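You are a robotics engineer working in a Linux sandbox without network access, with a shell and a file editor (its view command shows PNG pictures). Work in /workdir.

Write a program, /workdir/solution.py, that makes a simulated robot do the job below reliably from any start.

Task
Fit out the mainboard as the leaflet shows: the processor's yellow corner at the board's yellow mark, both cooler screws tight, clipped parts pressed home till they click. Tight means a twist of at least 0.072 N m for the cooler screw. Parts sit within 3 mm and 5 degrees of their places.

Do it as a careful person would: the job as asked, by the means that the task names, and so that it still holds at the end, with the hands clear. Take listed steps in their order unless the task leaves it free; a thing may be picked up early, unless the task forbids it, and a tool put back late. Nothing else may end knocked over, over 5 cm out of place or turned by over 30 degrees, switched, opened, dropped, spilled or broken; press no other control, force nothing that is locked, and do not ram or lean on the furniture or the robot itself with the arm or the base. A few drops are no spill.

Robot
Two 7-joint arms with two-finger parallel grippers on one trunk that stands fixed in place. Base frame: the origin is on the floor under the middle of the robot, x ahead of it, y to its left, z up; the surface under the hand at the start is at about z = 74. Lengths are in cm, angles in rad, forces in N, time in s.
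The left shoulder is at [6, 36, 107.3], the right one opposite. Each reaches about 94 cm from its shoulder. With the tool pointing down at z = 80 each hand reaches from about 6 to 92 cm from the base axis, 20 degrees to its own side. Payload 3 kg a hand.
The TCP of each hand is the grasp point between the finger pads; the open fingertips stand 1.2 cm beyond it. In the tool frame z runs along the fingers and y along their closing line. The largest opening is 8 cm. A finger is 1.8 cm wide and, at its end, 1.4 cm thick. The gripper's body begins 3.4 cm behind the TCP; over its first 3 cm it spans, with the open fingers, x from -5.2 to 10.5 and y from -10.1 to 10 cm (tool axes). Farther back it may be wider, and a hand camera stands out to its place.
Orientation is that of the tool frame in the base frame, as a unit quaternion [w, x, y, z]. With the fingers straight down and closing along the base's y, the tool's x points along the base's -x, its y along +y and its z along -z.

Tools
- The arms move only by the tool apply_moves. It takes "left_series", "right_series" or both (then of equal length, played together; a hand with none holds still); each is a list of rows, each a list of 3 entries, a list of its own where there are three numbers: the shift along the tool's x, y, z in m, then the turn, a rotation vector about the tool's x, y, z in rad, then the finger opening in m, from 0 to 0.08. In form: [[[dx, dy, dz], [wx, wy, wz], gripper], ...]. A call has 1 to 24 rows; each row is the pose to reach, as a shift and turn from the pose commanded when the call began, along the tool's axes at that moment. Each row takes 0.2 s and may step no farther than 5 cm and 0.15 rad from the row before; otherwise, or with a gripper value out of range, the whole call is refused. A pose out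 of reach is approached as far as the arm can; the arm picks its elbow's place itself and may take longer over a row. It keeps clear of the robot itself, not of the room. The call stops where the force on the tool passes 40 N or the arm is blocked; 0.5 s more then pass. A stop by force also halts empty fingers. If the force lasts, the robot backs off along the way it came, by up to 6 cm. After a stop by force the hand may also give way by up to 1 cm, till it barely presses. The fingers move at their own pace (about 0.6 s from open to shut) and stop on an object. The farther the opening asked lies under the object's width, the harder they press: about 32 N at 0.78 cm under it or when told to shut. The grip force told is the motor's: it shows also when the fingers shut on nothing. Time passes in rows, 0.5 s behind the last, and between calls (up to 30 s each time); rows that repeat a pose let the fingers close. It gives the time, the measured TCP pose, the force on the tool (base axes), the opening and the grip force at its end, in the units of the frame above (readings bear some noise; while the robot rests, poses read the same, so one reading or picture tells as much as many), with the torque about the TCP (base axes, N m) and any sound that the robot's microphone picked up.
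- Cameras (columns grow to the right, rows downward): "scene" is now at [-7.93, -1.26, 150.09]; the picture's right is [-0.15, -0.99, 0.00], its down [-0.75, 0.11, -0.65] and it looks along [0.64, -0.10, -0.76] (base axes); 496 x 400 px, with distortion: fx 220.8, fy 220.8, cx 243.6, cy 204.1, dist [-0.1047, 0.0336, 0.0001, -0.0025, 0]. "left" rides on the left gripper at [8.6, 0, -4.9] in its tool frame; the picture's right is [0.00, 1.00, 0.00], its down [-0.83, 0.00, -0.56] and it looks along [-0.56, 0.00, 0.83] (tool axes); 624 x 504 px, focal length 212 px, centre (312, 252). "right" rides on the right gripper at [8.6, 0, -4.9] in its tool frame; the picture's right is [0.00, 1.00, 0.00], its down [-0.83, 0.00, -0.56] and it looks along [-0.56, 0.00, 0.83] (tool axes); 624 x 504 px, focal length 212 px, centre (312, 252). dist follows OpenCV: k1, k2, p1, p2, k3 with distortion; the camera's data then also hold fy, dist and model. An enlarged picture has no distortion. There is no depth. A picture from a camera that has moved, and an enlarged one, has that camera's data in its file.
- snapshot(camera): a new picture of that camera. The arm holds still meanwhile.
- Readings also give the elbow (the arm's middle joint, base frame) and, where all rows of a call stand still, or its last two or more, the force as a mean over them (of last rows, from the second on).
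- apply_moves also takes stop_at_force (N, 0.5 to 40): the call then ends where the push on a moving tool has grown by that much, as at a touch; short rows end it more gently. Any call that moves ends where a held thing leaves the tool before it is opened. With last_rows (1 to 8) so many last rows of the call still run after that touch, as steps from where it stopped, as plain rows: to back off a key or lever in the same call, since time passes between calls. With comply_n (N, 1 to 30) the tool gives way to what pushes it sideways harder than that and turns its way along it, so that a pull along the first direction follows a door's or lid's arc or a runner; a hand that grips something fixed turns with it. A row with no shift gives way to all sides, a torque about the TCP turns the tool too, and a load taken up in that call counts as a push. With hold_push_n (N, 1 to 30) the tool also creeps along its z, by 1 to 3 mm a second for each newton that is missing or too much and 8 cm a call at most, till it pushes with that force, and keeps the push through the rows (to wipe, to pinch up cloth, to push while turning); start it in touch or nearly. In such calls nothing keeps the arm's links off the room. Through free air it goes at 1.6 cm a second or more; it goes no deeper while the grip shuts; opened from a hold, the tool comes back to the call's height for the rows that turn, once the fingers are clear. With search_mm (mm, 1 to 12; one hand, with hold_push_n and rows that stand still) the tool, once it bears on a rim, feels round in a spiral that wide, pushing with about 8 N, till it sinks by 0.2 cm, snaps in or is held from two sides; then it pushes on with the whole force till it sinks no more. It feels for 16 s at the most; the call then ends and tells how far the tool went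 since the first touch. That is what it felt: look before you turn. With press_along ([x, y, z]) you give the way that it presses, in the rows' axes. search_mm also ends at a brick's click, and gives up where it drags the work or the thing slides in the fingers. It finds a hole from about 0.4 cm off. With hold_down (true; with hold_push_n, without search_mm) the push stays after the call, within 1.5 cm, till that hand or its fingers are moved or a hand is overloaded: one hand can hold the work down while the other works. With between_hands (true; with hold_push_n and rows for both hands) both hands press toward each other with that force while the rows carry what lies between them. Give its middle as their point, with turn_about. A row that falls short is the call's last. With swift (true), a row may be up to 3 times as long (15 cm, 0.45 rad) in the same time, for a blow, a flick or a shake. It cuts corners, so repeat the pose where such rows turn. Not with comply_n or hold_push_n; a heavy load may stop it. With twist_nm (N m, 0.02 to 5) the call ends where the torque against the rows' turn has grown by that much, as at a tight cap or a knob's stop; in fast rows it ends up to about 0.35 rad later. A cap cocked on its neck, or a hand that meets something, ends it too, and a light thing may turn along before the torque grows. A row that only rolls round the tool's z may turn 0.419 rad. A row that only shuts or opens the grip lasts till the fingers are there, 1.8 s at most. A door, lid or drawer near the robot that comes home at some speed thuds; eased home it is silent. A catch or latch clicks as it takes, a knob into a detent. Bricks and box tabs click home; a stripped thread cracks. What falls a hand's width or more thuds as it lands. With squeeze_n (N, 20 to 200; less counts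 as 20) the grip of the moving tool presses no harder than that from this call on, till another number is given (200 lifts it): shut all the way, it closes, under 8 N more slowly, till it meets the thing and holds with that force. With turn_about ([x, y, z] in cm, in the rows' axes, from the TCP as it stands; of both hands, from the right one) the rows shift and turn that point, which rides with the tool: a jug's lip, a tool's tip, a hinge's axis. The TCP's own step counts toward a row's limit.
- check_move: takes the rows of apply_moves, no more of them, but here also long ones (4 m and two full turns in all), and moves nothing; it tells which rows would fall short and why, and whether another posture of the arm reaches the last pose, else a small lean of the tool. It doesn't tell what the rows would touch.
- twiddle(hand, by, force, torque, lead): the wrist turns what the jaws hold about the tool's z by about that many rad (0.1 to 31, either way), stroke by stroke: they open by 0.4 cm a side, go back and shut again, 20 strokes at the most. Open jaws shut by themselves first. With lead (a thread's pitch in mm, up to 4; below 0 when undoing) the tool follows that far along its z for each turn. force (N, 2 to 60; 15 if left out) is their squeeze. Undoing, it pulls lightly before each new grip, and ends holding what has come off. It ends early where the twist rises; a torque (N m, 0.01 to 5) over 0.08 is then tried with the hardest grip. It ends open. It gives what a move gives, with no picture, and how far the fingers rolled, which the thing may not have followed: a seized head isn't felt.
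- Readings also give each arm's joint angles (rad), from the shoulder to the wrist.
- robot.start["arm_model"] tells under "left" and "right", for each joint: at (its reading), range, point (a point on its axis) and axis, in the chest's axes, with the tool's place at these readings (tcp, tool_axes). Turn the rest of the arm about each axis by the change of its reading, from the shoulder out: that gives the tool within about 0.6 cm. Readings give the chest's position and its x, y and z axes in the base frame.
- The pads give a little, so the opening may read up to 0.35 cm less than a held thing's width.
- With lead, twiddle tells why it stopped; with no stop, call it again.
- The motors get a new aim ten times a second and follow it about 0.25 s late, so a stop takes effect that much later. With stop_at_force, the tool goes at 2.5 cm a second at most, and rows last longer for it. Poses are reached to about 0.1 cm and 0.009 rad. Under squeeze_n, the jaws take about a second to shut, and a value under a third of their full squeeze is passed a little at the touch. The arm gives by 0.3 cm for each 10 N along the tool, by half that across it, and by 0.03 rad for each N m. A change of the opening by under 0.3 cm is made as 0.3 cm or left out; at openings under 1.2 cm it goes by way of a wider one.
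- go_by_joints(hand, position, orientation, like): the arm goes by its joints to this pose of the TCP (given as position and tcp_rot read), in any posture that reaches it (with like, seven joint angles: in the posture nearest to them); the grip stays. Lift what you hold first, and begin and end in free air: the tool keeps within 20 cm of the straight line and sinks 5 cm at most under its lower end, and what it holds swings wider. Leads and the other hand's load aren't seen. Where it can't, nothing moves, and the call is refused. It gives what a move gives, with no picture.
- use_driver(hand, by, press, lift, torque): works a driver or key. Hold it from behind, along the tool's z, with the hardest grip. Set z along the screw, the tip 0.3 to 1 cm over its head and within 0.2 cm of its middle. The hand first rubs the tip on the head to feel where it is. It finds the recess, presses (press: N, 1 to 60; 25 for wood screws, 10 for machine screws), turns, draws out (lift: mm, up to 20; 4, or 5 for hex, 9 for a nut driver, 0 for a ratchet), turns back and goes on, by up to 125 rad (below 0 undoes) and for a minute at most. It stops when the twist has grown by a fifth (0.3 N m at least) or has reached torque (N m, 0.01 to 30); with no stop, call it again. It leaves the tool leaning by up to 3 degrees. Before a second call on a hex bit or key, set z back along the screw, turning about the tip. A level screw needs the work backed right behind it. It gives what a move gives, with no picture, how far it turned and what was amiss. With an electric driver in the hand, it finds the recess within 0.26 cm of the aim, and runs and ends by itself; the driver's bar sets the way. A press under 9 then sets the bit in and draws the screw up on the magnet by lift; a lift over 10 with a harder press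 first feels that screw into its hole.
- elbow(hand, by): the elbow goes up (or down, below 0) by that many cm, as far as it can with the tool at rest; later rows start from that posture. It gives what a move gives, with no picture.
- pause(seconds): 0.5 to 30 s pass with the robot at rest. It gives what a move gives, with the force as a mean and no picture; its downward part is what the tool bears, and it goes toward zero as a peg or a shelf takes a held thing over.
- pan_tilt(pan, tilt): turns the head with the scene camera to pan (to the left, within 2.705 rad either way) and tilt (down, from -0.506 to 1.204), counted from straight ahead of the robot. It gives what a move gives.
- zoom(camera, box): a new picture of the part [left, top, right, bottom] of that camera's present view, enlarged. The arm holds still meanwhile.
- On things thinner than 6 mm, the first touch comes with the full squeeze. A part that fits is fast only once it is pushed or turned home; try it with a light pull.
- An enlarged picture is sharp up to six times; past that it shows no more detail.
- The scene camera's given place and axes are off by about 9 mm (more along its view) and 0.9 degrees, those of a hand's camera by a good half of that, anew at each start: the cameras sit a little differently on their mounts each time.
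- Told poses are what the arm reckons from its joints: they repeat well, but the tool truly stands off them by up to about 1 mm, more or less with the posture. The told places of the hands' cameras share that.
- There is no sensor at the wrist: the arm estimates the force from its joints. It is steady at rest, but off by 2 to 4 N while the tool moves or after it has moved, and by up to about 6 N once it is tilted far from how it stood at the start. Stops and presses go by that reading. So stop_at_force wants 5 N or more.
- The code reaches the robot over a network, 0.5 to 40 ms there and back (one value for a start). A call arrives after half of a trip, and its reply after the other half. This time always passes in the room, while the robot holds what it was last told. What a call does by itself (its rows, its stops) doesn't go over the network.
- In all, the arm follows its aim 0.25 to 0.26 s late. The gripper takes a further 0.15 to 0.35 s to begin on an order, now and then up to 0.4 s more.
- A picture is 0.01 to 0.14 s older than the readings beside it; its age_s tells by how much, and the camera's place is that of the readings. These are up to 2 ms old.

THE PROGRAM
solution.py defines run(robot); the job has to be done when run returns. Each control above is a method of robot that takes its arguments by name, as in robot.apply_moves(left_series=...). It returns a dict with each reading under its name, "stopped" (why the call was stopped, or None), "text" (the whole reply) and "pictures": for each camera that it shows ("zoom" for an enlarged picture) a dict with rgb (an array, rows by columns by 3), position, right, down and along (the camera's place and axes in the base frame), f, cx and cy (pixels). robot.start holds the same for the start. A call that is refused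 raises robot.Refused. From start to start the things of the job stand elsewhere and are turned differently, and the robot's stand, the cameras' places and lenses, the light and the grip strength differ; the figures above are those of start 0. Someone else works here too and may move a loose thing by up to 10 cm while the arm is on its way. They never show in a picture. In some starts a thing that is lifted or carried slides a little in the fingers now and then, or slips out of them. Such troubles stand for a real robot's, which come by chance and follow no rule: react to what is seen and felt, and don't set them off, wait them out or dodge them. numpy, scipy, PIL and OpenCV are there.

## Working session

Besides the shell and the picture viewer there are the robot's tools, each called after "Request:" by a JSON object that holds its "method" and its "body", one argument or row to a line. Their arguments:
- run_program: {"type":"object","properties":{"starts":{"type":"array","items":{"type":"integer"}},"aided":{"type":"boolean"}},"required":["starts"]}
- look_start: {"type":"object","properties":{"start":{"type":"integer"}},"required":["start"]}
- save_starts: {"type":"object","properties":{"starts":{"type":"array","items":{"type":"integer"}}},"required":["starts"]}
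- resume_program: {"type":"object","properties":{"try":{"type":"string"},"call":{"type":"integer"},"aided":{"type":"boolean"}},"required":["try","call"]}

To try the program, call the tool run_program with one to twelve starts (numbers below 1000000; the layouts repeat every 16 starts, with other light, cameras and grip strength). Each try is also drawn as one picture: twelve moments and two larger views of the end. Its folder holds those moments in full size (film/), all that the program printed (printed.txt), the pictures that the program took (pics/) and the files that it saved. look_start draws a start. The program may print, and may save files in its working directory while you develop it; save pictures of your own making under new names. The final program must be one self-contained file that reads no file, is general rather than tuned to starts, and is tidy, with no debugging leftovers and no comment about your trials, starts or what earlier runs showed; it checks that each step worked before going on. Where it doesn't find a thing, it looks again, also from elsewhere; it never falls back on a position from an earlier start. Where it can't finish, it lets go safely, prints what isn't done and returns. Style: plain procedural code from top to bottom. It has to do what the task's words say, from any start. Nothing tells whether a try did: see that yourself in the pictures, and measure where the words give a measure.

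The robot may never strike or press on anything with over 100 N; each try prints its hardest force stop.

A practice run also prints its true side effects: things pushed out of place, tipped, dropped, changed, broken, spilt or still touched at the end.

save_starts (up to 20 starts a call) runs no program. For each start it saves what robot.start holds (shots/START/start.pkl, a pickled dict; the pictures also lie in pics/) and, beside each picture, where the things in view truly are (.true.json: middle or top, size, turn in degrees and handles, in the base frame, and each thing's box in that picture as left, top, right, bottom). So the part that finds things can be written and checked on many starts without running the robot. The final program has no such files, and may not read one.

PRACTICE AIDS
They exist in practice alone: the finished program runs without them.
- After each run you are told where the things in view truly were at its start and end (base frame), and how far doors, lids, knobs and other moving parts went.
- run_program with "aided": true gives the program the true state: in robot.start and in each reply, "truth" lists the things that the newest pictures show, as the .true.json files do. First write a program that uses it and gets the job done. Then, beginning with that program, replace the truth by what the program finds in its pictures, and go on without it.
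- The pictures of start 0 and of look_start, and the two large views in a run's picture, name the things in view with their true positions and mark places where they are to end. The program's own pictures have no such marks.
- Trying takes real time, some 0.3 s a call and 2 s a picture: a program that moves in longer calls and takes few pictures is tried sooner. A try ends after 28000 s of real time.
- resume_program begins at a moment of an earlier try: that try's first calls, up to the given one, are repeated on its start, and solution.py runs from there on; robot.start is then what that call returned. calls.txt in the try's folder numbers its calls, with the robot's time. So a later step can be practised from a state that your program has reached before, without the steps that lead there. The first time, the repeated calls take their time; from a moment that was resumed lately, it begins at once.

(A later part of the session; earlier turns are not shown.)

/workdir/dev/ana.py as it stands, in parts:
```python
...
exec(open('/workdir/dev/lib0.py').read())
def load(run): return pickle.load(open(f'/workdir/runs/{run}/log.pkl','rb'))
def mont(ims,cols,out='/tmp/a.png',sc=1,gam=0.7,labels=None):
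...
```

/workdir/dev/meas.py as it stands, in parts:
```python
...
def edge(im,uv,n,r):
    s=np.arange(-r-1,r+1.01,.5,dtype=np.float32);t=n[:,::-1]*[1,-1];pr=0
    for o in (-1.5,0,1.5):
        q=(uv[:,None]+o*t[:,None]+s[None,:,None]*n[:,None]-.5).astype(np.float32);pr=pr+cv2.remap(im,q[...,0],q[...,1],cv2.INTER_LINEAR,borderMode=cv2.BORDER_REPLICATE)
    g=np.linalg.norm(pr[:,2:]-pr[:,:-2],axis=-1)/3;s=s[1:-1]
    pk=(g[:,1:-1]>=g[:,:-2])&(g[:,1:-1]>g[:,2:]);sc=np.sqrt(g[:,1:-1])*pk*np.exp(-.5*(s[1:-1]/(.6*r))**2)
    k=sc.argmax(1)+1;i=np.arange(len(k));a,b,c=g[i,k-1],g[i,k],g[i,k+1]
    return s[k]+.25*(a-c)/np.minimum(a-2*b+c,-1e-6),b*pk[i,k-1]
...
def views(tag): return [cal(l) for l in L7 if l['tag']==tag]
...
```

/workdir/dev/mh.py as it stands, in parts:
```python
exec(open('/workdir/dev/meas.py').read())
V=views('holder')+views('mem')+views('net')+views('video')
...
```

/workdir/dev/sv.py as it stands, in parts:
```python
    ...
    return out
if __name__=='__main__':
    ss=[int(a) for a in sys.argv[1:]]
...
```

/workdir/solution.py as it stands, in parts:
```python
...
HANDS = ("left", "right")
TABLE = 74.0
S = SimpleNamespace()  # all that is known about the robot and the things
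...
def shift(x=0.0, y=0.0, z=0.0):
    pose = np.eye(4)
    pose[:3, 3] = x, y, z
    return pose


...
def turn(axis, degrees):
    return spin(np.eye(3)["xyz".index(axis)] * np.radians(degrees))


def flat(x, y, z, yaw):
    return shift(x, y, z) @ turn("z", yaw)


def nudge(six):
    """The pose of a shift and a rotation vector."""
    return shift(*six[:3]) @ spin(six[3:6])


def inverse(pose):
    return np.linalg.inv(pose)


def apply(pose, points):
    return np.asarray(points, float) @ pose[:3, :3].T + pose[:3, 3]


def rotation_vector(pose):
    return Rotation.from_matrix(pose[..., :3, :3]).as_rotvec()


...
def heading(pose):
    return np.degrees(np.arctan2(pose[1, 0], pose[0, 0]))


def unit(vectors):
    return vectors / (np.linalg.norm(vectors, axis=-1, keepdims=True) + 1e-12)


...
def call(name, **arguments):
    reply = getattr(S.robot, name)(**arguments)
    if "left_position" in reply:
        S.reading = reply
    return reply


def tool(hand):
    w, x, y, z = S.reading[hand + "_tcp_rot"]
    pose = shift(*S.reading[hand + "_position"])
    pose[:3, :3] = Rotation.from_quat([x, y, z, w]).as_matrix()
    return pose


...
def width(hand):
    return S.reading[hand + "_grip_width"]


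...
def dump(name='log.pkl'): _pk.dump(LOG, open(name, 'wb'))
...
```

View /tmp/a.png

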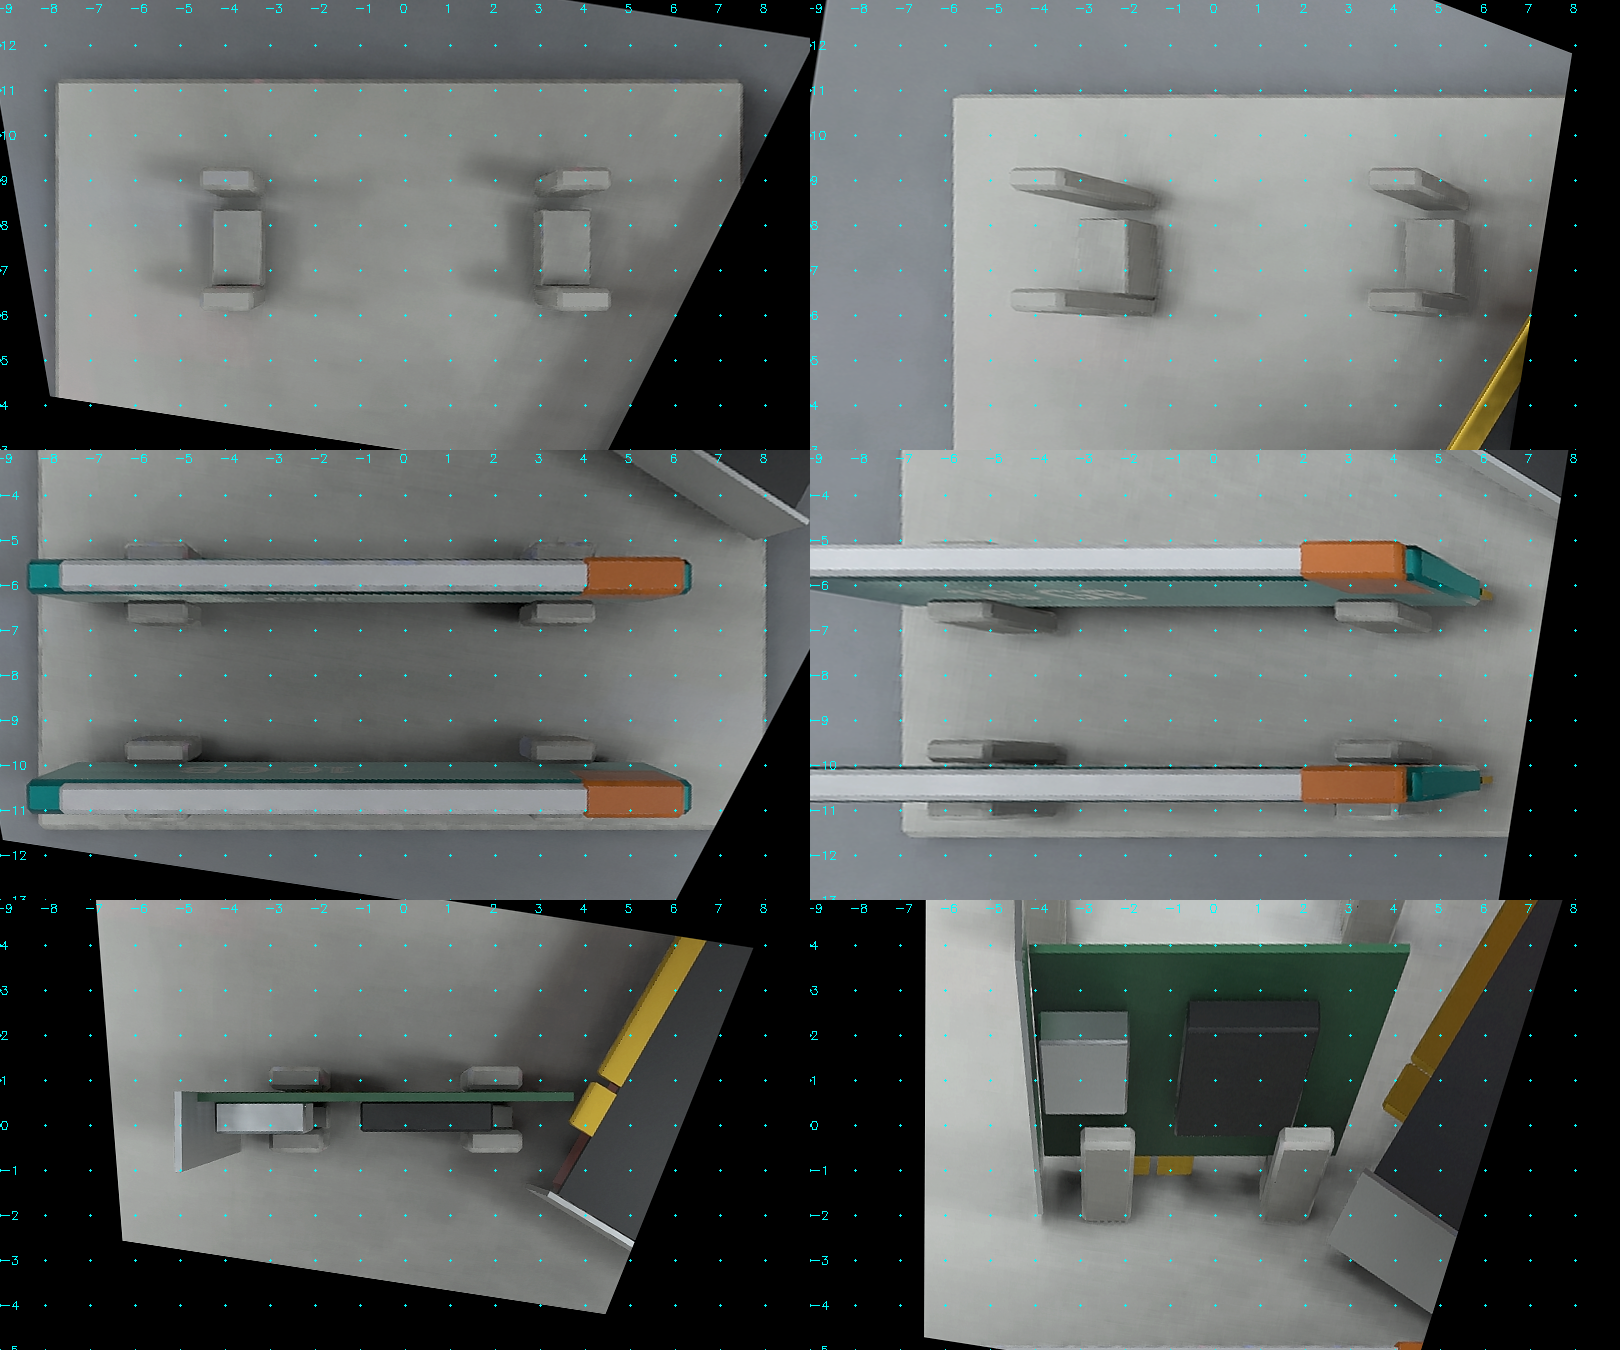

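```bash
cd /workdir; python3 - <<'E'
import pickle,numpy as np
b=pickle.load(open('dev/ba0.pkl','rb'));M=b['M'][(b['med']<0.006)]
a=np.radians(173.126);R=np.array([[np.cos(a),-np.sin(a)],[np.sin(a),np.cos(a)]])
D=(M-[58.621,-14.311])@R
from scipy.spatial import cKDTree
allD=(b['M']-[58.621,-14.311])@R
d,_=cKDTree(allD).query(D,2);D=D[d[:,1]>0.2]
D=D[np.argsort(D[:,0])];print(len(D))
import textwrap
s=' '.join('%d,%d'%tuple(np.round(p*100)) for p in D)
open('dev/dots.txt','w').write('\n'.join('    '+l for l in textwrap.wrap(s,104)))
print(open('dev/dots.txt').read()[:400])
E
cat > src/b_models.py <<'E'

# ---------------------------------------------------------------- the things

def box(colour, x, y, z, corner=0.0):
    """An upright box with rounded corners; a single number stands for the range -x to x."""
    low, high = np.transpose([r if isinstance(r, tuple) else (-r, r) for r in (x, y, z)])
    return [(colour, (low + high) / 2, (high - low) / 2, corner)]


def rod(colour, radius, bottom, top):
    return box(colour, radius, radius, (bottom, top), radius)


def spot(colour, radius, z):
    """A hole or a round patch in a top face."""
    return rod(colour, radius, z, z + 0.002)


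def at(boxes, xs, ys):
    return [(colour, middle + [x, y, 0], half, corner) for x in np.atleast_1d(xs) for y in np.atleast_1d(ys)
            for colour, middle, half, corner in boxes]


def finned(colour, half_x, half_y, count, fins, top, holes):
    """A heat sink: a plate with two holes and a row of fins that run along y."""
    return (box(colour, half_x, half_y, (0, 0.3), 0.2) + at(spot(None, 0.18, 0.3), *holes)
            + at(box(colour, 0.06, fins[1], (0.3, top)), np.linspace(-1, 1, count) * (fins[0] - 0.06), 0))


def slot(x, y, half_x, half_y):
    return at(box("white", half_x, half_y, (0, 0.7)), x, y)


SHAPES = {
    "board": (
        box("dark", 12.6, 11.1, (-1.6, -1.1)) + box("dark", 11.5, 10, (-0.16, 0))
        + at(box("dark", 2.27, 2.27, (0, 0.3)) + box("gold", 1.7, 1.7, (0.3, 0.302)), -1.4, 4)
        + slot((6.6, 9), 2.8, 0.36, 6.925) + slot(-3.2, -4.4, 4.525, 0.36) + slot(-6.35, -8.8, 1.375, 0.36)
        + at(box(None, 0.7, 0.85, (0, 1.4)), -10.9, (7.6, 2.8, -1.8))
        + at(box(None, 0.7, 0.85, (0, 2.5)), -10.9, (5.2, 0.4))
        + at(box("dark", 0.48, 2.6, (0, 1.25)), 10.8, 2.4) + at(box("dark", 1.3, 0.3, (0, 0.65)), 2, -9.3)
        + at(rod(None, 0.3, 0, 0.7), -6.9, (7.5, 6.6, 2.1, 1.2)) + at(rod(None, 0.3, 0, 0.7), (3.2, 4.1), 8.8)
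        + at(rod(None, 0.3, 0, 0.7), (-2, -1.1, -0.2), -9.3) + at(rod(None, 0.92, 0, 0.35), 2.8, -7.6)
        + at(rod(None, 0.5, 0, 0.96), (-6.1, 3.3), 4)
        + at(rod(None, 0.15, 0, 1.9), 2.3, 5.2) + at(rod(None, 0.15, 0, 1.9), -5.1, 2.8)
        + at(rod(None, 0.15, 0, 0.85), -8.6, (1.7, 7.1)) + at(rod(None, 0.15, 0, 0.85), (-4.2, 1.4), 8.8)
        + at(rod(None, 0.15, 0, 0.85), (-7, -0.2), -1.4) + at(rod(None, 0.15, 0, 0.85), (6.3, 9.7), -6.8)),
    "processor": box("green", 1.875, 1.875, (0, 0.12)) + box(None, 1.575, 1.575, (0.12, 0.44), 0.2),
    "frame": (at(box("red", 2.89, 0.262, (0, 0.7)), 0, (-2.628, 2.628))
              + at(box("red", 0.262, 2.89, (0, 0.7)), (-2.628, 2.628), 0)),
    "low sink": finned("green", 3.3, 0.8, 14, (2.4, 0.8), 1.5, ((-2.8, 2.8), 0)),
    "tall sink": finned("blue", 1.1, 3.2, 6, (1.1, 2.3), 2.2, (0, (-2.7, 2.7))),
    "drive sink": finned("gold", 3.9, 1.1, 17, (3, 1.1), 1.0, ((-3.4, 3.4), 0)),
    "chipset sink": finned("purple", 2.2, 1.8, 7, (1.3, 1.8), 1.2, ((-1.7, 1.7), 0)),
    "cooler": (
        box(None, 1.7, 1.7, (0, 0.28)) + box("grey", 5.4, 1.7, (0.28, 0.58), 0.2)
        + box("grey", 2.9, 2.9, (0.58, 0.93))
        + at(box("busy", 0.06, 2.9, (0.93, 3)), np.linspace(-2.84, 2.84, 19), 0)
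        + at(rod(None, 0.15, 3, 3.6), (-2.5, 2.5), (-2.5, 2.5)) + at(spot(None, 0.27, 0.58), (-4.7, 4.7), 0)
        + at(spot(None, 0.18, 0.58), 3.7, 1.2) + at(spot(None, 0.18, 0.58), -3.7, -1.2)),
    "fan": (box("white", 3, 3, (0, 1.5), 0.3) + spot("brown", 2.82, 1.5) + spot(None, 1.05, 1.502)
            + at(spot(None, 0.18, 1.5), (-2.5, 2.5), (-2.5, 2.5))),
    "screw": rod("busy", 0.16, 0, 0.1) + rod("busy", 0.225, 0.1, 1) + rod("busy", 0.45, 1, 1.33)
             + rod("busy", 0.36, 1.33, 1.4),
    "memory": (box("gold", 0.07, 6.665, (0, 0.55)) + box("teal", 0.31, 6.55, (0.55, 3.3))
               + box("white", 0.29, (-5.9, 4.5), (3.3, 3.45)) + box("orange", 0.35, (4.5, 6.5), (2, 3.5))),
    "network card": (
        box("gold", 1.11, 0.08, (0, 0.56)) + box("green", (-2.54, 4.5), 0.08, (0.56, 5))
        + box(None, (-2.66, -2.54), (-1.3, 0.1), (0.46, 6)) + box("dark", (0.5, 3.07), (-0.68, -0.08), (1.6, 4.2))
        + box(None, (-2.45, -0.64), (-0.68, -0.08), (2.35, 3.97))),
    "video card": (
        box("gold", 4.26, 0.08, (0, 0.54)) + box("dark", (-5.71, 9.29), 0.08, (0.54, 6.33))
        + box("red", (-5.45, 9), (-1.93, -0.08), (0.82, 6.1))
        + box(None, (-5.83, -5.71), (-2.05, 0.08), (0.2, 6.75))),
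    "rest": box("orange", 2.8, 2.8, (0, 0.4)) + box(None, 1.3, 1.3, (0.4, 1.5)),
    "block": box("orange", 4, 1.8, (0, 1.4), 0.2) + at(spot(None, 0.245, 1.4), (-1.8, 1.8), 0),
    "holder": (
        box("white", 8.77, 11.75, (0, 0.58))
        + at(box("white", 0.6, 0.23, (0.58, 2.8)), (-4, 4), (6.35, 9))
        + at(box("white", 0.5, 0.9, (0.58, 1.4)), (-4, 4), 7.5)
        + at(box("white", 0.6, 0.23, (0.58, 2.8)), (-2.4, 2), (-0.35, 1.05))
        + at(box("white", 0.65, 0.23, (0.58, 2.2)), (-5.4, 3.4), (-11.02, -9.78, -6.62, -5.38))),
    "leaflet": box("paper", 0.2, 21, (0, 29.7)),
    "stand": (box("wood", 9, 3, (0, 7)) + at(rod("blue", 1.5, 9.5, 19.6), -4.2, 0)),
    "driver": (rod(None, 0.3, 0, 7) + rod("dark", 1.4, 7, 10.5) + box("orange", 2.1, 2.1, (10.5, 22), 0.6)),
}

# The gold dots that are printed on the board, in tenths of a mm.
DOTS = np.array([pair.split(",") + [0] for pair in """
@DOTS@
    """.split()], float) / 100


def within(points, boxes):
    """Which points lie in one of the boxes."""
    _, middles, halves, corners = map(np.array, zip(*boxes))
    beyond = np.abs(points[:, None] - middles) - halves
    sideways = np.linalg.norm(np.maximum(beyond[..., :2] + corners[:, None], 0), axis=-1)
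    return ((sideways <= corners) & (beyond[..., 2] < 0)).any(1)


def spaced(half, step):
    count = max(1, round(2 * half / step))
    return ((np.arange(count) + 0.5) / count * 2 - 1) * half


def samples_of(middle, half, corner, step):
    """Points on a box's edges, as (point, normal, other normal, rounded), and on its faces, with normals."""
    rim, edges, faces, up = [], [], [], np.eye(3)[2]
    for quarter in range(4):
        sign = np.array([(1, 1), (-1, 1), (-1, -1), (1, -1)][quarter] + (0,))
        out, onward = turn("z", 90 * quarter)[:3, :2].T
        straight = half @ np.abs(onward) - corner
        rim += [(out * half + onward * s, out) for s in spaced(straight, step) if straight > 1e-6]
        pivot = sign * (half - corner)
        if corner:
            normals = [out * np.cos(a) + onward * np.sin(a) for a in np.linspace(0, np.pi / 2, 7)]
            rim += [(pivot + corner * unit(a + b), unit(a + b)) for a, b in zip(normals, normals[1:])]
            uprights = [(pivot + corner * unit(a + b), a, b, True) for a, b in zip(normals, normals[1:])]
        else:
            uprights = [(pivot, out, onward, False)]
        edges += [(p + z * up, a, b, rounded) for p, a, b, rounded in uprights
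                  for z in spaced(half[2], step) if half[2] > 0.07]
    for side in (up, -up) if half[2] > 0.01 else (up,):
        edges += [(p + side * half, side, normal, False) for p, normal in rim]
        faces += [(np.array([x, y, side[2] * half[2]]), side) for x in spaced(half[0], step)
                  for y in spaced(half[1], step)
                  if np.hypot(*np.maximum(np.abs([x, y]) - half[:2] + corner, 0)) <= corner]
    faces += [(p + z * up, normal) for p, normal in rim for z in spaced(half[2], step) if half[2] > 0.01]
    return [(middle + p, *rest) for p, *rest in edges], [(middle + p, normal) for p, normal in faces]


def build_model(boxes):
    """The outer edges, coloured faces and solid boxes of a shape."""
    solids = [b for b in boxes if b[2][2] > 0.01]
    low = np.min([middle - half for _, middle, half, _ in solids], 0)
    high = np.max([middle + half for _, middle, half, _ in solids], 0)
    radius = np.linalg.norm(high - low) / 2
    edges, faces = [], []
    for colour, middle, half, corner in boxes:
        on_edges, on_faces = samples_of(middle, half, corner, max(0.06, radius / 30))
        edges += on_edges
        faces += [(p, normal, COLOURS.index(colour)) for p, normal in on_faces if colour]
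    point, one, other, rounded = map(np.array, zip(*edges))
    buried = within(point + 0.01 * unit(one + other), solids)
    for a, b in ((one, other), (other, one)):
        buried |= within(point + 0.01 * (a - b), solids) & ~rounded
    model = SimpleNamespace(middle=(low + high) / 2, half=(high - low) / 2, radius=radius)
    model.edge, model.one, model.other, model.rounded = (a[~buried] for a in (point, one, other, rounded))
    model.tangent = unit(np.cross(model.one, model.other))
    point, normal, colour = map(np.array, zip(*faces))
    bare = ~within(point + 0.001 * normal, boxes)
    model.face, model.normal, model.colour = point[bare], normal[bare], colour[bare]
    model.boxes = (np.array([shift(*b[1]) for b in solids]), np.array([b[2] for b in solids]))
    model.cores = (model.boxes[0], np.array([b[2] - 0.3 * b[3] * np.array([1, 1, 0]) for b in solids]))
    add_sketch(model)
    return model


def add_sketch(model):
    """Adds a few of the model's points, and from which of the SIGHTS each one can be seen."""
    random = np.random.default_rng(0)
    edges = random.permutation(len(model.edge))[:1500]
    faces = random.permutation(len(model.face))[:1000]
    eyes = model.middle + SIGHTS * (15 + 2 * model.radius)
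    edges_seen = np.array([visible_edges(model, eye, model.cores, edges) for eye in eyes])
    faces_seen = np.array([visible_faces(model, eye, model.cores, faces) for eye in eyes])
    model.sketch = [(edges[np.argsort(~e, kind="stable")[:min(e.sum(), 160)]],
                     faces[np.argsort(~f, kind="stable")[:min(f.sum(), 100)]])
                    for e, f in zip(edges_seen, faces_seen)]


def covered(points, eye, boxes):
    """Which points are hidden from the eye by one of the boxes, given as poses and half sizes."""
    poses, halves = boxes
    hidden = np.zeros(len(points), bool)
    for pose, half in zip(poses, halves):
        start = (points - pose[:3, 3]) @ pose[:3, :3]
        way = (eye - pose[:3, 3]) @ pose[:3, :3] - start + 1e-9
        a, b = (-half - start) / way, (half - start) / way
        enter, leave = np.minimum(a, b).max(1), np.maximum(a, b).min(1)
        hidden |= (enter < leave) & (leave > 0) & (enter < 1)
    return hidden


def visible_edges(model, eye, boxes, chosen=slice(None)):
    point, one, other = model.edge[chosen], model.one[chosen], model.other[chosen]
    a, b = ((eye - point) * one).sum(1) > 0, ((eye - point) * other).sum(1) > 0
    seen = np.where(model.rounded[chosen], a != b, a | b)
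    seen[seen] = ~covered((point + 0.015 * (one + other))[seen], eye, boxes)
    return seen


def visible_faces(model, eye, boxes, chosen=slice(None)):
    point, normal = model.face[chosen], model.normal[chosen]
    facing = (unit(eye - point) * normal).sum(1)
    seen = facing > np.random.default_rng(0).random(len(point))  # slanted faces count less
    seen[seen] = ~covered((point + 0.01 * normal)[seen], eye, boxes)
    return seen


def sphere_points(count):
    z = spaced(1, 2 / count)
    angle = np.arange(count) * np.pi * (3 - np.sqrt(5))
    return np.column_stack([np.sqrt(1 - z * z) * np.cos(angle), np.sqrt(1 - z * z) * np.sin(angle), z])


SIGHTS = sphere_points(120)
HUES = dict(red=2, orange=20, brown=25, wood=35, gold=43, green=128, teal=173, blue=-137, purple=-94)
COLOURS = list(HUES) + ["dark", "white", "paper", "grey", "busy"]


def model_of(name):
    kind = name.rstrip(" 12")
    if kind not in S.models:
        S.models[kind] = build_model(SHAPES[kind])
    return S.models[kind]
E
cat > src/d_see.py <<'E'

# ---------------------------------------------------------------- pictures

def as_view(hand, picture):
    """A picture with its camera's pose as told; the camera's z looks ahead."""
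    told = shift(*picture["position"])
    axes = np.column_stack([picture["right"], picture["down"], picture["along"]])
    told[:3, :3] = Rotation.from_matrix(axes).as_matrix()
    return SimpleNamespace(hand=hand, told=told, tool=tool(hand), f=picture["f"], rgb=picture["rgb"],
                           centre=np.array([picture["cx"], picture["cy"]]), width=width(hand), maps=None)


def camera(view):
    return view.told @ S.mount[view.hand]


def pixels(view, local):
    """The pixels of points that are given in the camera's frame."""
    return view.centre + view.f * local[..., :2] / np.maximum(local[..., 2:], 0.5)


def project(view, points):
    return pixels(view, apply(inverse(camera(view)), points))


def in_picture(view, spots, margin=0):
    return ((spots >= margin) & (spots < np.array(view.rgb.shape[1::-1]) - margin)).all(-1)


def on_level(view, spots, z):
    """Where the pixels' rays meet the height z."""
    eye = camera(view)
    rays = np.append((spots - view.centre) / view.f, np.ones(spots.shape[:-1] + (1,)), -1) @ eye[:3, :3].T
    return eye[:3, 3] + rays * ((z - eye[2, 3]) / np.minimum(rays[..., 2], -0.05))[..., None]


def sharpness(view, point):
    """Pixels to a cm at this point."""
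    return view.f / max(apply(inverse(camera(view)), point)[2], 3)


def step_up(value, edge, softness):
    return np.clip((value - edge) / softness + 0.5, 0, 1)


def colour_maps(view):
    """A pyramid of maps: how much each pixel looks like each of the COLOURS, and its edge's direction."""
    if view.maps is None:
        image = cv2.GaussianBlur(view.rgb.astype(np.float32), (0, 0), 0.8) * S.balance[view.hand]
        red, green, blue = cv2.split(image)
        a, b, value = red - (green + blue) / 2, (green - blue) * 0.866, image.max(2)
        saturation, hue = np.hypot(a, b) / (value + 10), np.degrees(np.arctan2(b, a))
        plain = 1 - step_up(saturation, 0.2, 0.12)
        value = value / np.percentile(value[plain >= np.percentile(plain, 70)], 65)
        across, down = cv2.Sobel(image, -1, 1, 0) / 8, cv2.Sobel(image, -1, 0, 1) / 8
        slope = np.sqrt((across ** 2 + down ** 2).mean(2)) + 1e-3
        weight = slope / (slope ** 2 + 9) / np.sqrt(slope ** 2 + 9)
        maps = [(1 - step_up(np.abs((hue - h + 180) % 360 - 180), 9 if abs(h) < 50 else 20, 8))
                * step_up(saturation, 0.22, 0.14) for h in HUES.values()]
        for name in ("orange", "gold"):
            maps[COLOURS.index(name)] *= step_up(saturation, 0.45, 0.15)
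        for name in ("brown", "wood"):
            maps[COLOURS.index(name)] *= 1 - step_up(saturation, 0.55, 0.15)
        maps += [plain * (1 - step_up(value, 0.68, 0.3)), plain * step_up(value, 1.17, 0.25),
                 plain * step_up(value, 1.12, 0.25), 0.5 * plain,
                 plain * step_up(cv2.GaussianBlur(slope, (0, 0), 2), 2.5, 3),
                 weight * (across ** 2 - down ** 2).mean(2), weight * 2 * (across * down).mean(2)]
        view.maps, level = [], np.dstack(maps).astype(np.float32)
        for k in range(6):
            scaled = level.copy()
            scaled[..., -2:] /= np.linalg.norm(level[..., -2:], axis=2, keepdims=True) + 0.7 / 1.6 ** k
            view.maps.append(scaled.astype(np.float16))
            level = cv2.pyrDown(level)
    return view.maps


def look_up(view, level, spots, channel):
    maps = colour_maps(view)[level]
    cells = (spots / 2 ** level + 0.5 * (level > 0)).astype(int)
    return maps[cells[..., 1].clip(0, maps.shape[0] - 1), cells[..., 0].clip(0, maps.shape[1] - 1), channel]


def likeness(name, views, poses, blur):
    """How well the thing's colours and edges agree with the pictures in each of the poses, from 0 to 2."""
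    model = model_of(name)
    sums = np.zeros((len(poses), 4))
    for view in views:
        local = inverse(camera(view)) @ poses
        middles = local[:, :3, :3] @ model.middle + local[:, :3, 3]
        reach = model.radius * view.f / np.maximum(middles[:, 2:], 3)
        shown = in_picture(view, pixels(view, middles), -0.5 * reach) & (middles[:, 2] > 3)
        if not shown.any():
            continue
        level = int(np.clip(np.round(np.log2(blur * view.f / np.median(middles[shown, 2]))), 0, 5))
        sights = (np.einsum("ni,nij->nj", -middles, local[:, :3, :3]) @ SIGHTS.T).argmax(1)
        for sight in np.unique(sights[shown]):
            these = np.flatnonzero(shown & (sights == sight))
            axes, origin = local[these, :3, :3].transpose(0, 2, 1), local[these, None, :3, 3]
            edges, faces = (points[:70 if len(poses) > 3000 else None] for points in model.sketch[sight])
            spots = pixels(view, model.face[faces] @ axes + origin)
            seen = in_picture(view, spots)
            sums[these, 0] += (look_up(view, level, spots, model.colour[faces]) * seen).sum(1) / max(len(faces), 1)
            sums[these, 1] += seen.sum(1) / max(len(faces), 1)
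            points = model.edge[edges] @ axes + origin
            spots = pixels(view, points)
            u, v = np.moveaxis(pixels(view, points + 0.01 * model.tangent[edges] @ axes) - spots, -1, 0)
            seen = in_picture(view, spots)
            agree = (v * v - u * u) * look_up(view, level, spots, -2) - 2 * u * v * look_up(view, level, spots, -1)
            sums[these, 2] += (agree / (u * u + v * v + 1e-9) * seen).mean(1)
            sums[these, 3] += seen.mean(1)
    return sums[:, 0] / np.maximum(sums[:, 1], 0.8) + sums[:, 2] / np.maximum(sums[:, 3], 0.8)


LEVEL = np.array([1, 1, 0, 0, 0, 1])  # the freedom of a thing that rests on the table
FREE = np.ones(6)


def jiggled(name, poses, count, blur, freedom, axes=np.eye(4)):
    """For each pose, itself and others near it, moved along and about the given axes."""
    model = model_of(name)
    steps = S.random.normal(size=(len(poses), count, 6)) * freedom * np.repeat([blur, 1.3 * blur / model.radius], 3)
    steps[:, 0] = 0
    turns = Rotation.from_rotvec(steps[..., 3:].reshape(-1, 3) @ axes[:3, :3].T).as_matrix()
    result = np.repeat(poses[:, None], count, 1)
    middles = result[..., :3, :3] @ model.middle + result[..., :3, 3] + steps[..., :3] @ axes[:3, :3].T
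    result[..., :3, :3] = turns.reshape(len(poses), count, 3, 3) @ result[..., :3, :3]
    result[..., :3, 3] = middles - result[..., :3, :3] @ model.middle
    return result


def best_distinct(name, poses, scores, count, gap):
    """The indices of the best poses that differ from each other."""
    model = model_of(name)
    marks = (model.middle + np.diag(model.half)) @ poses[:, :3, :3].transpose(0, 2, 1) + poses[:, None, :3, 3]
    left, chosen = np.argsort(-scores)[:2000], []
    while len(left) and len(chosen) < count:
        chosen.append(left[0])
        left = left[np.linalg.norm(marks[left] - marks[left[0]], axis=2).max(1) > gap]
    return chosen


def climb(name, views, poses, blurs, freedom=LEVEL, axes=np.eye(4), count=24):
    """Improves the best of the guessed poses at ever finer blur; gives poses and scores, best first."""
    scores = likeness(name, views, poses, blurs[0])
    for blur in blurs:
        poses = poses[best_distinct(name, poses, scores, count, 2.5 * blur)]
        for scale in (1, 0.7, 0.5, 0.35):
            near = jiggled(name, poses, 6 + 6 * int(np.count_nonzero(freedom)), blur * scale, freedom, axes)
            scores = likeness(name, views, near.reshape(-1, 4, 4), blur).reshape(near.shape[:2])
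            poses, scores = near[np.arange(len(near)), scores.argmax(1)], scores.max(1)
        count = max(4, count // 2)
    order = best_distinct(name, poses, scores, count, 2.5 * blurs[-1])
    return poses[order], scores[order]


def guesses(name, views, postures, count, wanted):
    """Random poses that put a coloured point of the thing on a pixel of that colour.

    The postures are poses at the origin. wanted tells for points on the table whether to look there.
    """
    model = model_of(name)
    poses = []
    for colour in np.unique(model.colour):
        spots = []
        for view in views:
            weights = colour_maps(view)[1][..., colour].astype(float)
            rows_, columns = np.nonzero(weights > 0.4)
            spots.append(np.column_stack([columns, rows_]) * 2.0 + 0.5)
        spots = [s[wanted(on_level(view, s, TABLE + 1))] for view, s in zip(views, spots)]
        share = count / len(np.unique(model.colour)) / max(1, sum(map(len, spots)))
        for view, found in zip(views, spots):
            number = int(share * len(found))
            if number:
                yaws = np.tile(np.eye(4), (number, 1, 1))
                yaws[:, :3, :3] = Rotation.from_euler("z", S.random.uniform(0, 2 * np.pi, (number, 1))).as_matrix()
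                turned = yaws @ np.array(postures)[S.random.integers(len(postures), size=number)]
                points = S.random.choice(model.face[model.colour == colour], number)
                points = np.einsum("nij,nj->ni", turned[:, :3, :3], points) + turned[:, :3, 3]
                turned[:, :2, 3] += (on_level(view, S.random.choice(found, number), points[:, 2]) - points)[:, :2]
                poses.append(turned)
    return np.concatenate(poses) if poses else np.zeros((0, 4, 4))


def find_edges(image, spots, normals, reach):
    """The offset of the nearest clear edge along each normal, in pixels, and its contrast."""
    offsets = np.arange(-reach - 1, reach + 1.01, 0.5)
    profile = 0
    for sideways in (-1.5, 0, 1.5):
        grid = (spots + sideways * normals[:, ::-1] * [1, -1])[:, None] + offsets[:, None] * normals[:, None] - 0.5
        profile = profile + cv2.remap(image, grid.astype(np.float32), None, cv2.INTER_LINEAR,
                                      borderMode=cv2.BORDER_REPLICATE) / 3
    slope = np.linalg.norm(profile[:, 2:] - profile[:, :-2], axis=-1)
    before, middle, after = slope[:, :-2], slope[:, 1:-1], slope[:, 2:]
    peaks = middle * (middle >= before) * (middle > after)
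    best = np.arange(len(spots)), (np.sqrt(peaks) * np.exp(-1.4 * (offsets[2:-2] / reach) ** 2)).argmax(1)
    bend = np.minimum(before - 2 * middle + after, -1e-6)
    return offsets[2:-2][best[1]] + np.clip(0.25 * (before - after) / bend, -0.5, 0.5)[best], peaks[best]


def placed(boxes, pose):
    return pose @ boxes[0], boxes[1]


def joined(*groups):
    return np.concatenate([g[0] for g in groups]), np.concatenate([g[1] for g in groups])


def refine(name, views, pose, prior, spread, pivot, others=None, reach=0.15):
    """Fits the thing's edges to the pictures. Gives the pose and the share of its edges that were found.

    The pose may leave the prior by about the spread, along and about the pivot's axes.
    """
    model = model_of(name)
    images = [cv2.GaussianBlur(view.rgb.astype(np.float32), (0, 0), 0.8) for view in views]
    seen = []
    for view in views:
        eye = camera(view)[:3, 3]
        chosen = np.flatnonzero(visible_edges(model, apply(inverse(pose), eye), model.cores))
        points = apply(pose, model.edge[chosen])
        clear = in_picture(view, project(view, points), 6) & (points[:, 2] > TABLE - 0.1)
        hiding = placed(hand_boxes(view.width)[:2], view.tool)
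        seen.append(chosen[clear & ~covered(points, eye, joined(hiding, others) if others else hiding)])
    if sum(map(len, seen)) < 20:
        return pose, 0.0
    for stage in reach * np.array([1, 0.7, 0.5, 0.35, 0.25, 0.25]):
        slopes, misses, weights, limits = [], [], [], []
        for view, image, chosen in zip(views, images, seen):
            if len(chosen) == 0:
                continue
            points = apply(pose, model.edge[chosen])
            spots = project(view, points)
            along = unit(project(view, apply(pose, model.edge[chosen] + 0.01 * model.tangent[chosen])) - spots)
            normals = along[:, ::-1] * [1, -1]
            scale = sharpness(view, points.mean(0))
            span = np.ceil(max(2.5, stage * scale) * 2) / 2
            offsets, contrast = find_edges(image, spots, normals, span)
            slope = np.column_stack([((project(view, points + 0.001 * axis) - spots) * normals).sum(1) * 1000
                                     for axis in pivot[:3, :3].T])
            slopes.append(np.hstack([slope, np.cross(apply(inverse(pivot), points), slope)]))
            misses.append(offsets)
            weights.append(np.minimum(contrast / 10, 1) * (contrast > 2.2))
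            limits.append(np.tile([span / 4, max(1.2, 0.025 * scale)], (len(chosen), 1)))
        slopes, misses, weights, limits = map(np.concatenate, (slopes, misses, weights, limits))
        away = inverse(pivot) @ pose @ inverse(prior) @ pivot
        away = np.append(away[:3, 3], rotation_vector(away))
        firmness = np.diag(max(10, len(misses) / 25) / np.square(spread))
        step = np.zeros(6)
        for _ in range(8):
            weighted = slopes.T * weights / (1 + ((misses - slopes @ step) / limits[:, 0]) ** 2)
            step = np.linalg.solve(weighted @ slopes + firmness, weighted @ misses - firmness @ away)
        pose = pivot @ nudge(step) @ inverse(pivot) @ pose
    return pose, float(np.mean((np.abs(misses - slopes @ step) < limits[:, 1]) & (weights > 0)))


# ---------------------------------------------------------------- the board's dots

def gold_dots(view, board):
    """The pixels of small yellow spots."""
    red, green, blue = cv2.split(view.rgb.astype(np.float32))
    yellow = (red + green) / 2 - blue
    size = max(0.058 * sharpness(view, on_level(view, np.array(view.rgb.shape[1::-1]) / 2, board[2, 3])), 0.9)
    peak = cv2.GaussianBlur(yellow, (0, 0), size) - cv2.GaussianBlur(yellow, (0, 0), 2.2 * size)
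    v, u = np.nonzero((peak == cv2.dilate(peak, np.ones((int(2 * size) * 2 + 1,) * 2))) & (peak > 3))
    inner = in_picture(view, np.column_stack([u, v]), 3 * size + 2)
    u, v = u[inner], v[inner]
    du, dv = (peak[v, u + 1] - peak[v, u - 1]) / 2, (peak[v + 1, u] - peak[v - 1, u]) / 2
    uu, vv = peak[v, u + 1] + peak[v, u - 1] - 2 * peak[v, u], peak[v + 1, u] + peak[v - 1, u] - 2 * peak[v, u]
    uv = (peak[v + 1, u + 1] + peak[v - 1, u - 1] - peak[v + 1, u - 1] - peak[v - 1, u + 1]) / 4
    bend = uu * vv - uv * uv
    spots = np.column_stack([u - (vv * du - uv * dv) / (bend + 1e-9), v - (uu * dv - uv * du) / (bend + 1e-9)])
    return spots[bend > 0.15 * (uu + vv) ** 2] + 0.5


def match_dots(view, board, doubt):
    """Pairs the picture's dots with the board's, if the board is within doubt cm of this pose.

    Gives the board's pose as this picture shows it, and the paired dots and pixels; or None.
    """
    spots = gold_dots(view, board)
    found = apply(inverse(board), on_level(view, spots, board[2, 3]))[:, :2]
    spots, found = (a[(np.abs(found) < 12 + doubt).all(1)] for a in (spots, found))
    if len(spots) < 7:
        return None
    best, middle, bins = 0, found.mean(0), np.arange(-doubt, doubt + 0.05, 0.05)
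    for scale in 1 + 0.01 * np.arange(-int(3 * doubt), int(3 * doubt) + 1):
        for angle in 0.7 * np.arange(-int(3 * doubt), int(3 * doubt) + 1):
            moved = middle + scale * (found - middle) @ turn("z", angle)[:2, :2].T
            offsets = (DOTS[None, :, :2] - moved[:, None]).reshape(-1, 2)
            votes = np.histogram2d(*offsets[(np.abs(offsets) < doubt).all(1)].T, bins=[bins, bins])[0]
            votes = cv2.GaussianBlur(votes, (0, 0), 1.2, borderType=cv2.BORDER_CONSTANT)
            if votes.max() > best:
                best, aligned = votes.max(), moved + bins[list(np.unravel_index(votes.argmax(), votes.shape))] + 0.025
    if not best:
        return None
    gaps, nearest = cKDTree(DOTS[:, :2]).query(aligned)
    paired, six = gaps < 0.15, np.zeros(6)
    pivot, scale = board @ shift(*middle), sharpness(view, apply(board, [*middle, 0]))
    spread = doubt * np.array([0.5, 0.5, 0.3, 0.006, 0.006, 0.02])

    def moved_board(six):
        return pivot @ nudge(six) @ inverse(pivot) @ board

    def misses(six):
        seen = project(view, apply(moved_board(six), DOTS[nearest[paired]]))
        return np.append((seen - spots[paired]) / (0.01 * scale), six / spread)

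    for gate in (0.1, 0.06, 0.04):
        if paired.sum() < 7:
            return None
        six = least_squares(misses, six, loss="soft_l1", x_scale=spread).x
        gaps, nearest = cKDTree(project(view, apply(moved_board(six), DOTS))).query(spots)
        paired = gaps < gate * scale
    if paired.sum() < max(7, 0.25 * len(spots)):
        return None
    return moved_board(six), DOTS[nearest[paired]], spots[paired]


def calibrate(matches, board):
    """Finds how each camera sits on its hand from the dots in several views. Gives the board's pose."""
    spread = np.concatenate([[0.7] * 3, [0.015] * 3] * 2 + [[3, 3, 0.05, 0.0005, 0.0005, 0.2]]
                            + [[0.04] * 3 + [0.001] * 3] * len(matches))

    def misses(unknown):
        sixes = unknown.reshape(-1, 6)
        result = [unknown / spread]
        for (view, dots, spots), slack in zip(matches, sixes[3:]):
            eye = view.told @ nudge(sixes[HANDS.index(view.hand)]) @ nudge(slack)
            result.append((pixels(view, apply(inverse(eye) @ board @ nudge(sixes[2]), dots)) - spots).ravel() / 0.4)
        return np.concatenate(result)

    sixes = least_squares(misses, 0 * spread, x_scale=spread).x.reshape(-1, 6)
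    S.mount = {hand: nudge(six) for hand, six in zip(HANDS, sixes)}
    return board @ nudge(sixes[2])
E
cat > src/c2_clear.py <<'E'

# ---------------------------------------------------------------- keeping clear

def hand_boxes(opening):
    """The fingers, the gripper and its camera in the tool's frame, as poses and half sizes."""
    parts = []
    for side in (-1, 1):
        for half, thick, z in ((0.9, 1.45, (-0.6, 1.2)), (1.05, 2.0, (-1.4, -0.6)), (1.05, 2.7, (-3.4, -1.4))):
            parts += at(box(None, half, thick / 2, z), 0, side * (opening + thick) / 2)
    parts += (box(None, 3.15, 10.15, (-10.5, -3.4)) + box(None, (-5.3, -3), 1.8, (-10, -4.2))
              + box(None, (6.5, 10.6), 1.6, (-9, -3.4)) + box(None, (3, 6.5), 1.8, (-10.5, -6))
              + box(None, 5, 5, (-21, -10.5)))
    return np.array([shift(*part[1]) for part in parts]), np.array([part[2] for part in parts])
E
cat > dev/build.py <<'E'
import sys,glob
def source():
    s=''.join(open(f).read() for f in sorted(glob.glob('/workdir/src/*.py')))
    return s.replace('@DOTS@',open('/workdir/dev/dots.txt').read())
if __name__=='__main__':
    s=source()
    for a in sys.argv[1:]: s+=open(f'/workdir/dev/{a}.py').read()
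    open('/workdir/solution.py','w').write(s)
    compile(s,'solution.py','exec')
E
cat > dev/off.py <<'E'
import sys,pickle,glob,time
sys.path.insert(0,'/workdir/dev')
from build import source
exec(compile(source(),'SRC','exec'))
np.set_printoptions(precision=3,suppress=True,linewidth=170)
def load(run): return pickle.load(open(glob.glob(f'/workdir/runs/{run}/log.pkl')[-1],'rb'))
def mont(ims,cols,out='/tmp/a.png',sc=1,gam=0.75,labels=None):
    h=max(i.shape[0] for i in ims);w=max(i.shape[1] for i in ims)
    rows=(len(ims)+cols-1)//cols
    M=np.zeros((rows*h,cols*w,3),np.uint8)
    for i,im in enumerate(ims):
        im=(255*(np.clip(im,0,255)/255.)**gam).astype(np.uint8).copy()
        if im.ndim==2: im=np.dstack([im]*3)
        if labels: cv2.putText(im,str(labels[i]),(4,24),0,0.55/sc,(255,255,0),2)
        M[(i//cols)*h:(i//cols)*h+im.shape[0],(i%cols)*w:(i%cols)*w+im.shape[1]]=im
    if sc!=1: M=cv2.resize(M,None,fx=sc,fy=sc,interpolation=cv2.INTER_AREA)
    cv2.imwrite(out,M[...,::-1])
def oldview(l):
    T=l.get('tool')
    if T is None: T=shift(*l['pose'][0]);T[:3,:3]=l['pose'][1]
    q=Rotation.from_matrix(T[:3,:3]).as_quat();h=l['hand']
    S.reading={h+'_tcp_rot':[q[3],*q[:3]],h+'_position':T[:3,3],h+'_grip_width':l.get('g',8)}
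    v=as_view(h,l['cam']);v.tag=l['tag'];v.truth=l.get('truth');return v
def fresh():
    S.mount={h:np.eye(4) for h in HANDS};S.balance={h:np.ones(3,np.float32) for h in HANDS};S.random=np.random.default_rng(0)
S.models={};fresh()
def draw(v,items,im=None,col=(255,0,255),r=1):
    im=v.rgb.copy() if im is None else im
    for n,p in items:
        m=model_of(n);e=visible_edges(m,apply(inverse(p),camera(v)[:3,3]),m.cores)
        for u in project(v,apply(p,m.edge[e])):
            if abs(u).max()<2000: cv2.circle(im,(int(u[0]*4-2),int(u[1]*4-2)),int(r*3),col,-1,shift=2)
    return im
def show(p): return '(%.2f %.2f %.2f y%.1f t%.1f)'%(*p[:3,3],heading(p),np.degrees(np.arccos(min(1,p[2,2]))))
E
cat > dev/t1.py <<'E'
exec(open('/workdir/dev/off.py').read())
V=[oldview(l) for l in load('012_start5')]
b=flat(55.7,-10.1,75.6,4);M=[]
for v in V:
    if v.tag=='board':
        t=time.time();m=match_dots(v,b,1.5);print(v.hand,m and (show(m[0]),len(m[1])),time.time()-t)
        if m: M.append((v,*m[1:]))
t=time.time();b=calibrate(M,b);print(show(b),time.time()-t,[np.r_[m[:3,3],rotation_vector(m)] for m in S.mount.values()])
for v,_,_ in M:
    m=match_dots(v,b,.3);print(show(m[0]),len(m[1]),np.median(np.linalg.norm(project(v,apply(m[0],m[1]))-m[2],axis=1)))
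pickle.dump(S.mount,open('/workdir/dev/m12.pkl','wb'))
for n in SHAPES:
    t=time.time();m=model_of(n);print(n,len(m.edge),len(m.face),'%.1fs'%(time.time()-t),end='; ')
D=[v for v in V if v.tag in('driver','leaf')]
items=[('driver',flat(81.1,-51,74.6,-85)),('stand',flat(80.75,-46.8,74,-85)),('leaflet',flat(83,-10.5,74.3,0)@turn('y',22))]
mont([draw(v,items) for v in D],3,sc=.9)
E
python3 dev/t1.py
```

```text
171
    -1029,638 -1011,275 -1010,-257 -1008,-692 -1002,-476 -981,665 -972,-342 -971,152 -962,850 -944,-520
    -927,209 -926,827 -913,-269 -890,-467 -883,-712 -870,-589 -850,-745 -845,-35 -833,-823 -828,-345
    -810,715 -801,-517 -798,-785 -787,875 -773,-781 -771,752 -766,290 -760,462 -745,145 -740,-712 -730,-535
    -715,393 -710,852 -701,900 -701,-380 -700,-725 -687,323 -668,-498 -665,-602 -661,56
right ('(55.75 -9.34 75.34 y3.7 t0.6)', 91) 0.06635689735412598
right ('(55.11 -9.52 75.35 y3.9 t0.6)', 88) 0.06276583671569824
right ('(55.01 -10.27 75.34 y3.7 t0.6)', 86) 0.05415153503417969
right ('(55.38 -9.48 75.35 y3.5 t0.5)', 84) 0.05460023880004883
left ('(55.38 -9.98 76.50 y3.8 t0.2)', 90) 0.058722734451293945
left ('(55.54 -9.43 76.30 y3.8 t0.2)', 98) 0.05993032455444336
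left ('(56.03 -9.79 76.49 y3.8 t0.2)', 102) 0.0615997314453125
left ('(55.82 -10.04 76.56 y3.7 t0.2)', 98) 0.06181907653808594
(55.69 -10.05 75.58 y4.0 t0.0) 0.19391131401062012 [array([-0.111, -0.203,  0.949,  0.002,  0.001, -0.004]), array([-0.552,  0.155, -0.222,  0.005, -0.005, -0.008])]
(55.65 -10.05 75.59 y4.0 t0.1) 91 0.1312362206848735
(55.67 -10.06 75.57 y4.0 t0.1) 89 0.14539408108666227
(55.68 -10.00 75.59 y4.0 t0.1) 86 0.1202868941301615
(55.71 -10.04 75.57 y4.0 t0.1) 84 0.13394393268496801
(55.71 -10.10 75.60 y4.0 t0.1) 90 0.11391177469874599
(55.72 -10.04 75.58 y4.0 t0.0) 97 0.12797500611077098
(55.76 -10.03 75.58 y4.0 t0.1) 102 0.12818839065858467
(55.70 -10.08 75.59 y3.9 t0.1) 98 0.1264544776656938
board 2394 6890 0.6s; processor 580 2412 0.1s; frame 712 3024 0.1s; low sink 1324 6222 0.3s; tall sink 1170 10184 0.2s; drive sink 1254 5050 0.3s; chipset sink 1182 8532 0.2s; cooler 2690 13183 0.6s; fan 592 5068 0.1s; screw 624 937 0.1s; memory 565 2135 0.1s; network card 576 2901 0.1s; video card 551 3519 0.1s; rest 456 3632 0.1s; block 556 4102 0.1s; holder 748 4124 0.3s; leaflet 340 3598 0.0s; stand 848 3232 0.1s; driver 1528 2129 0.1s; 
```

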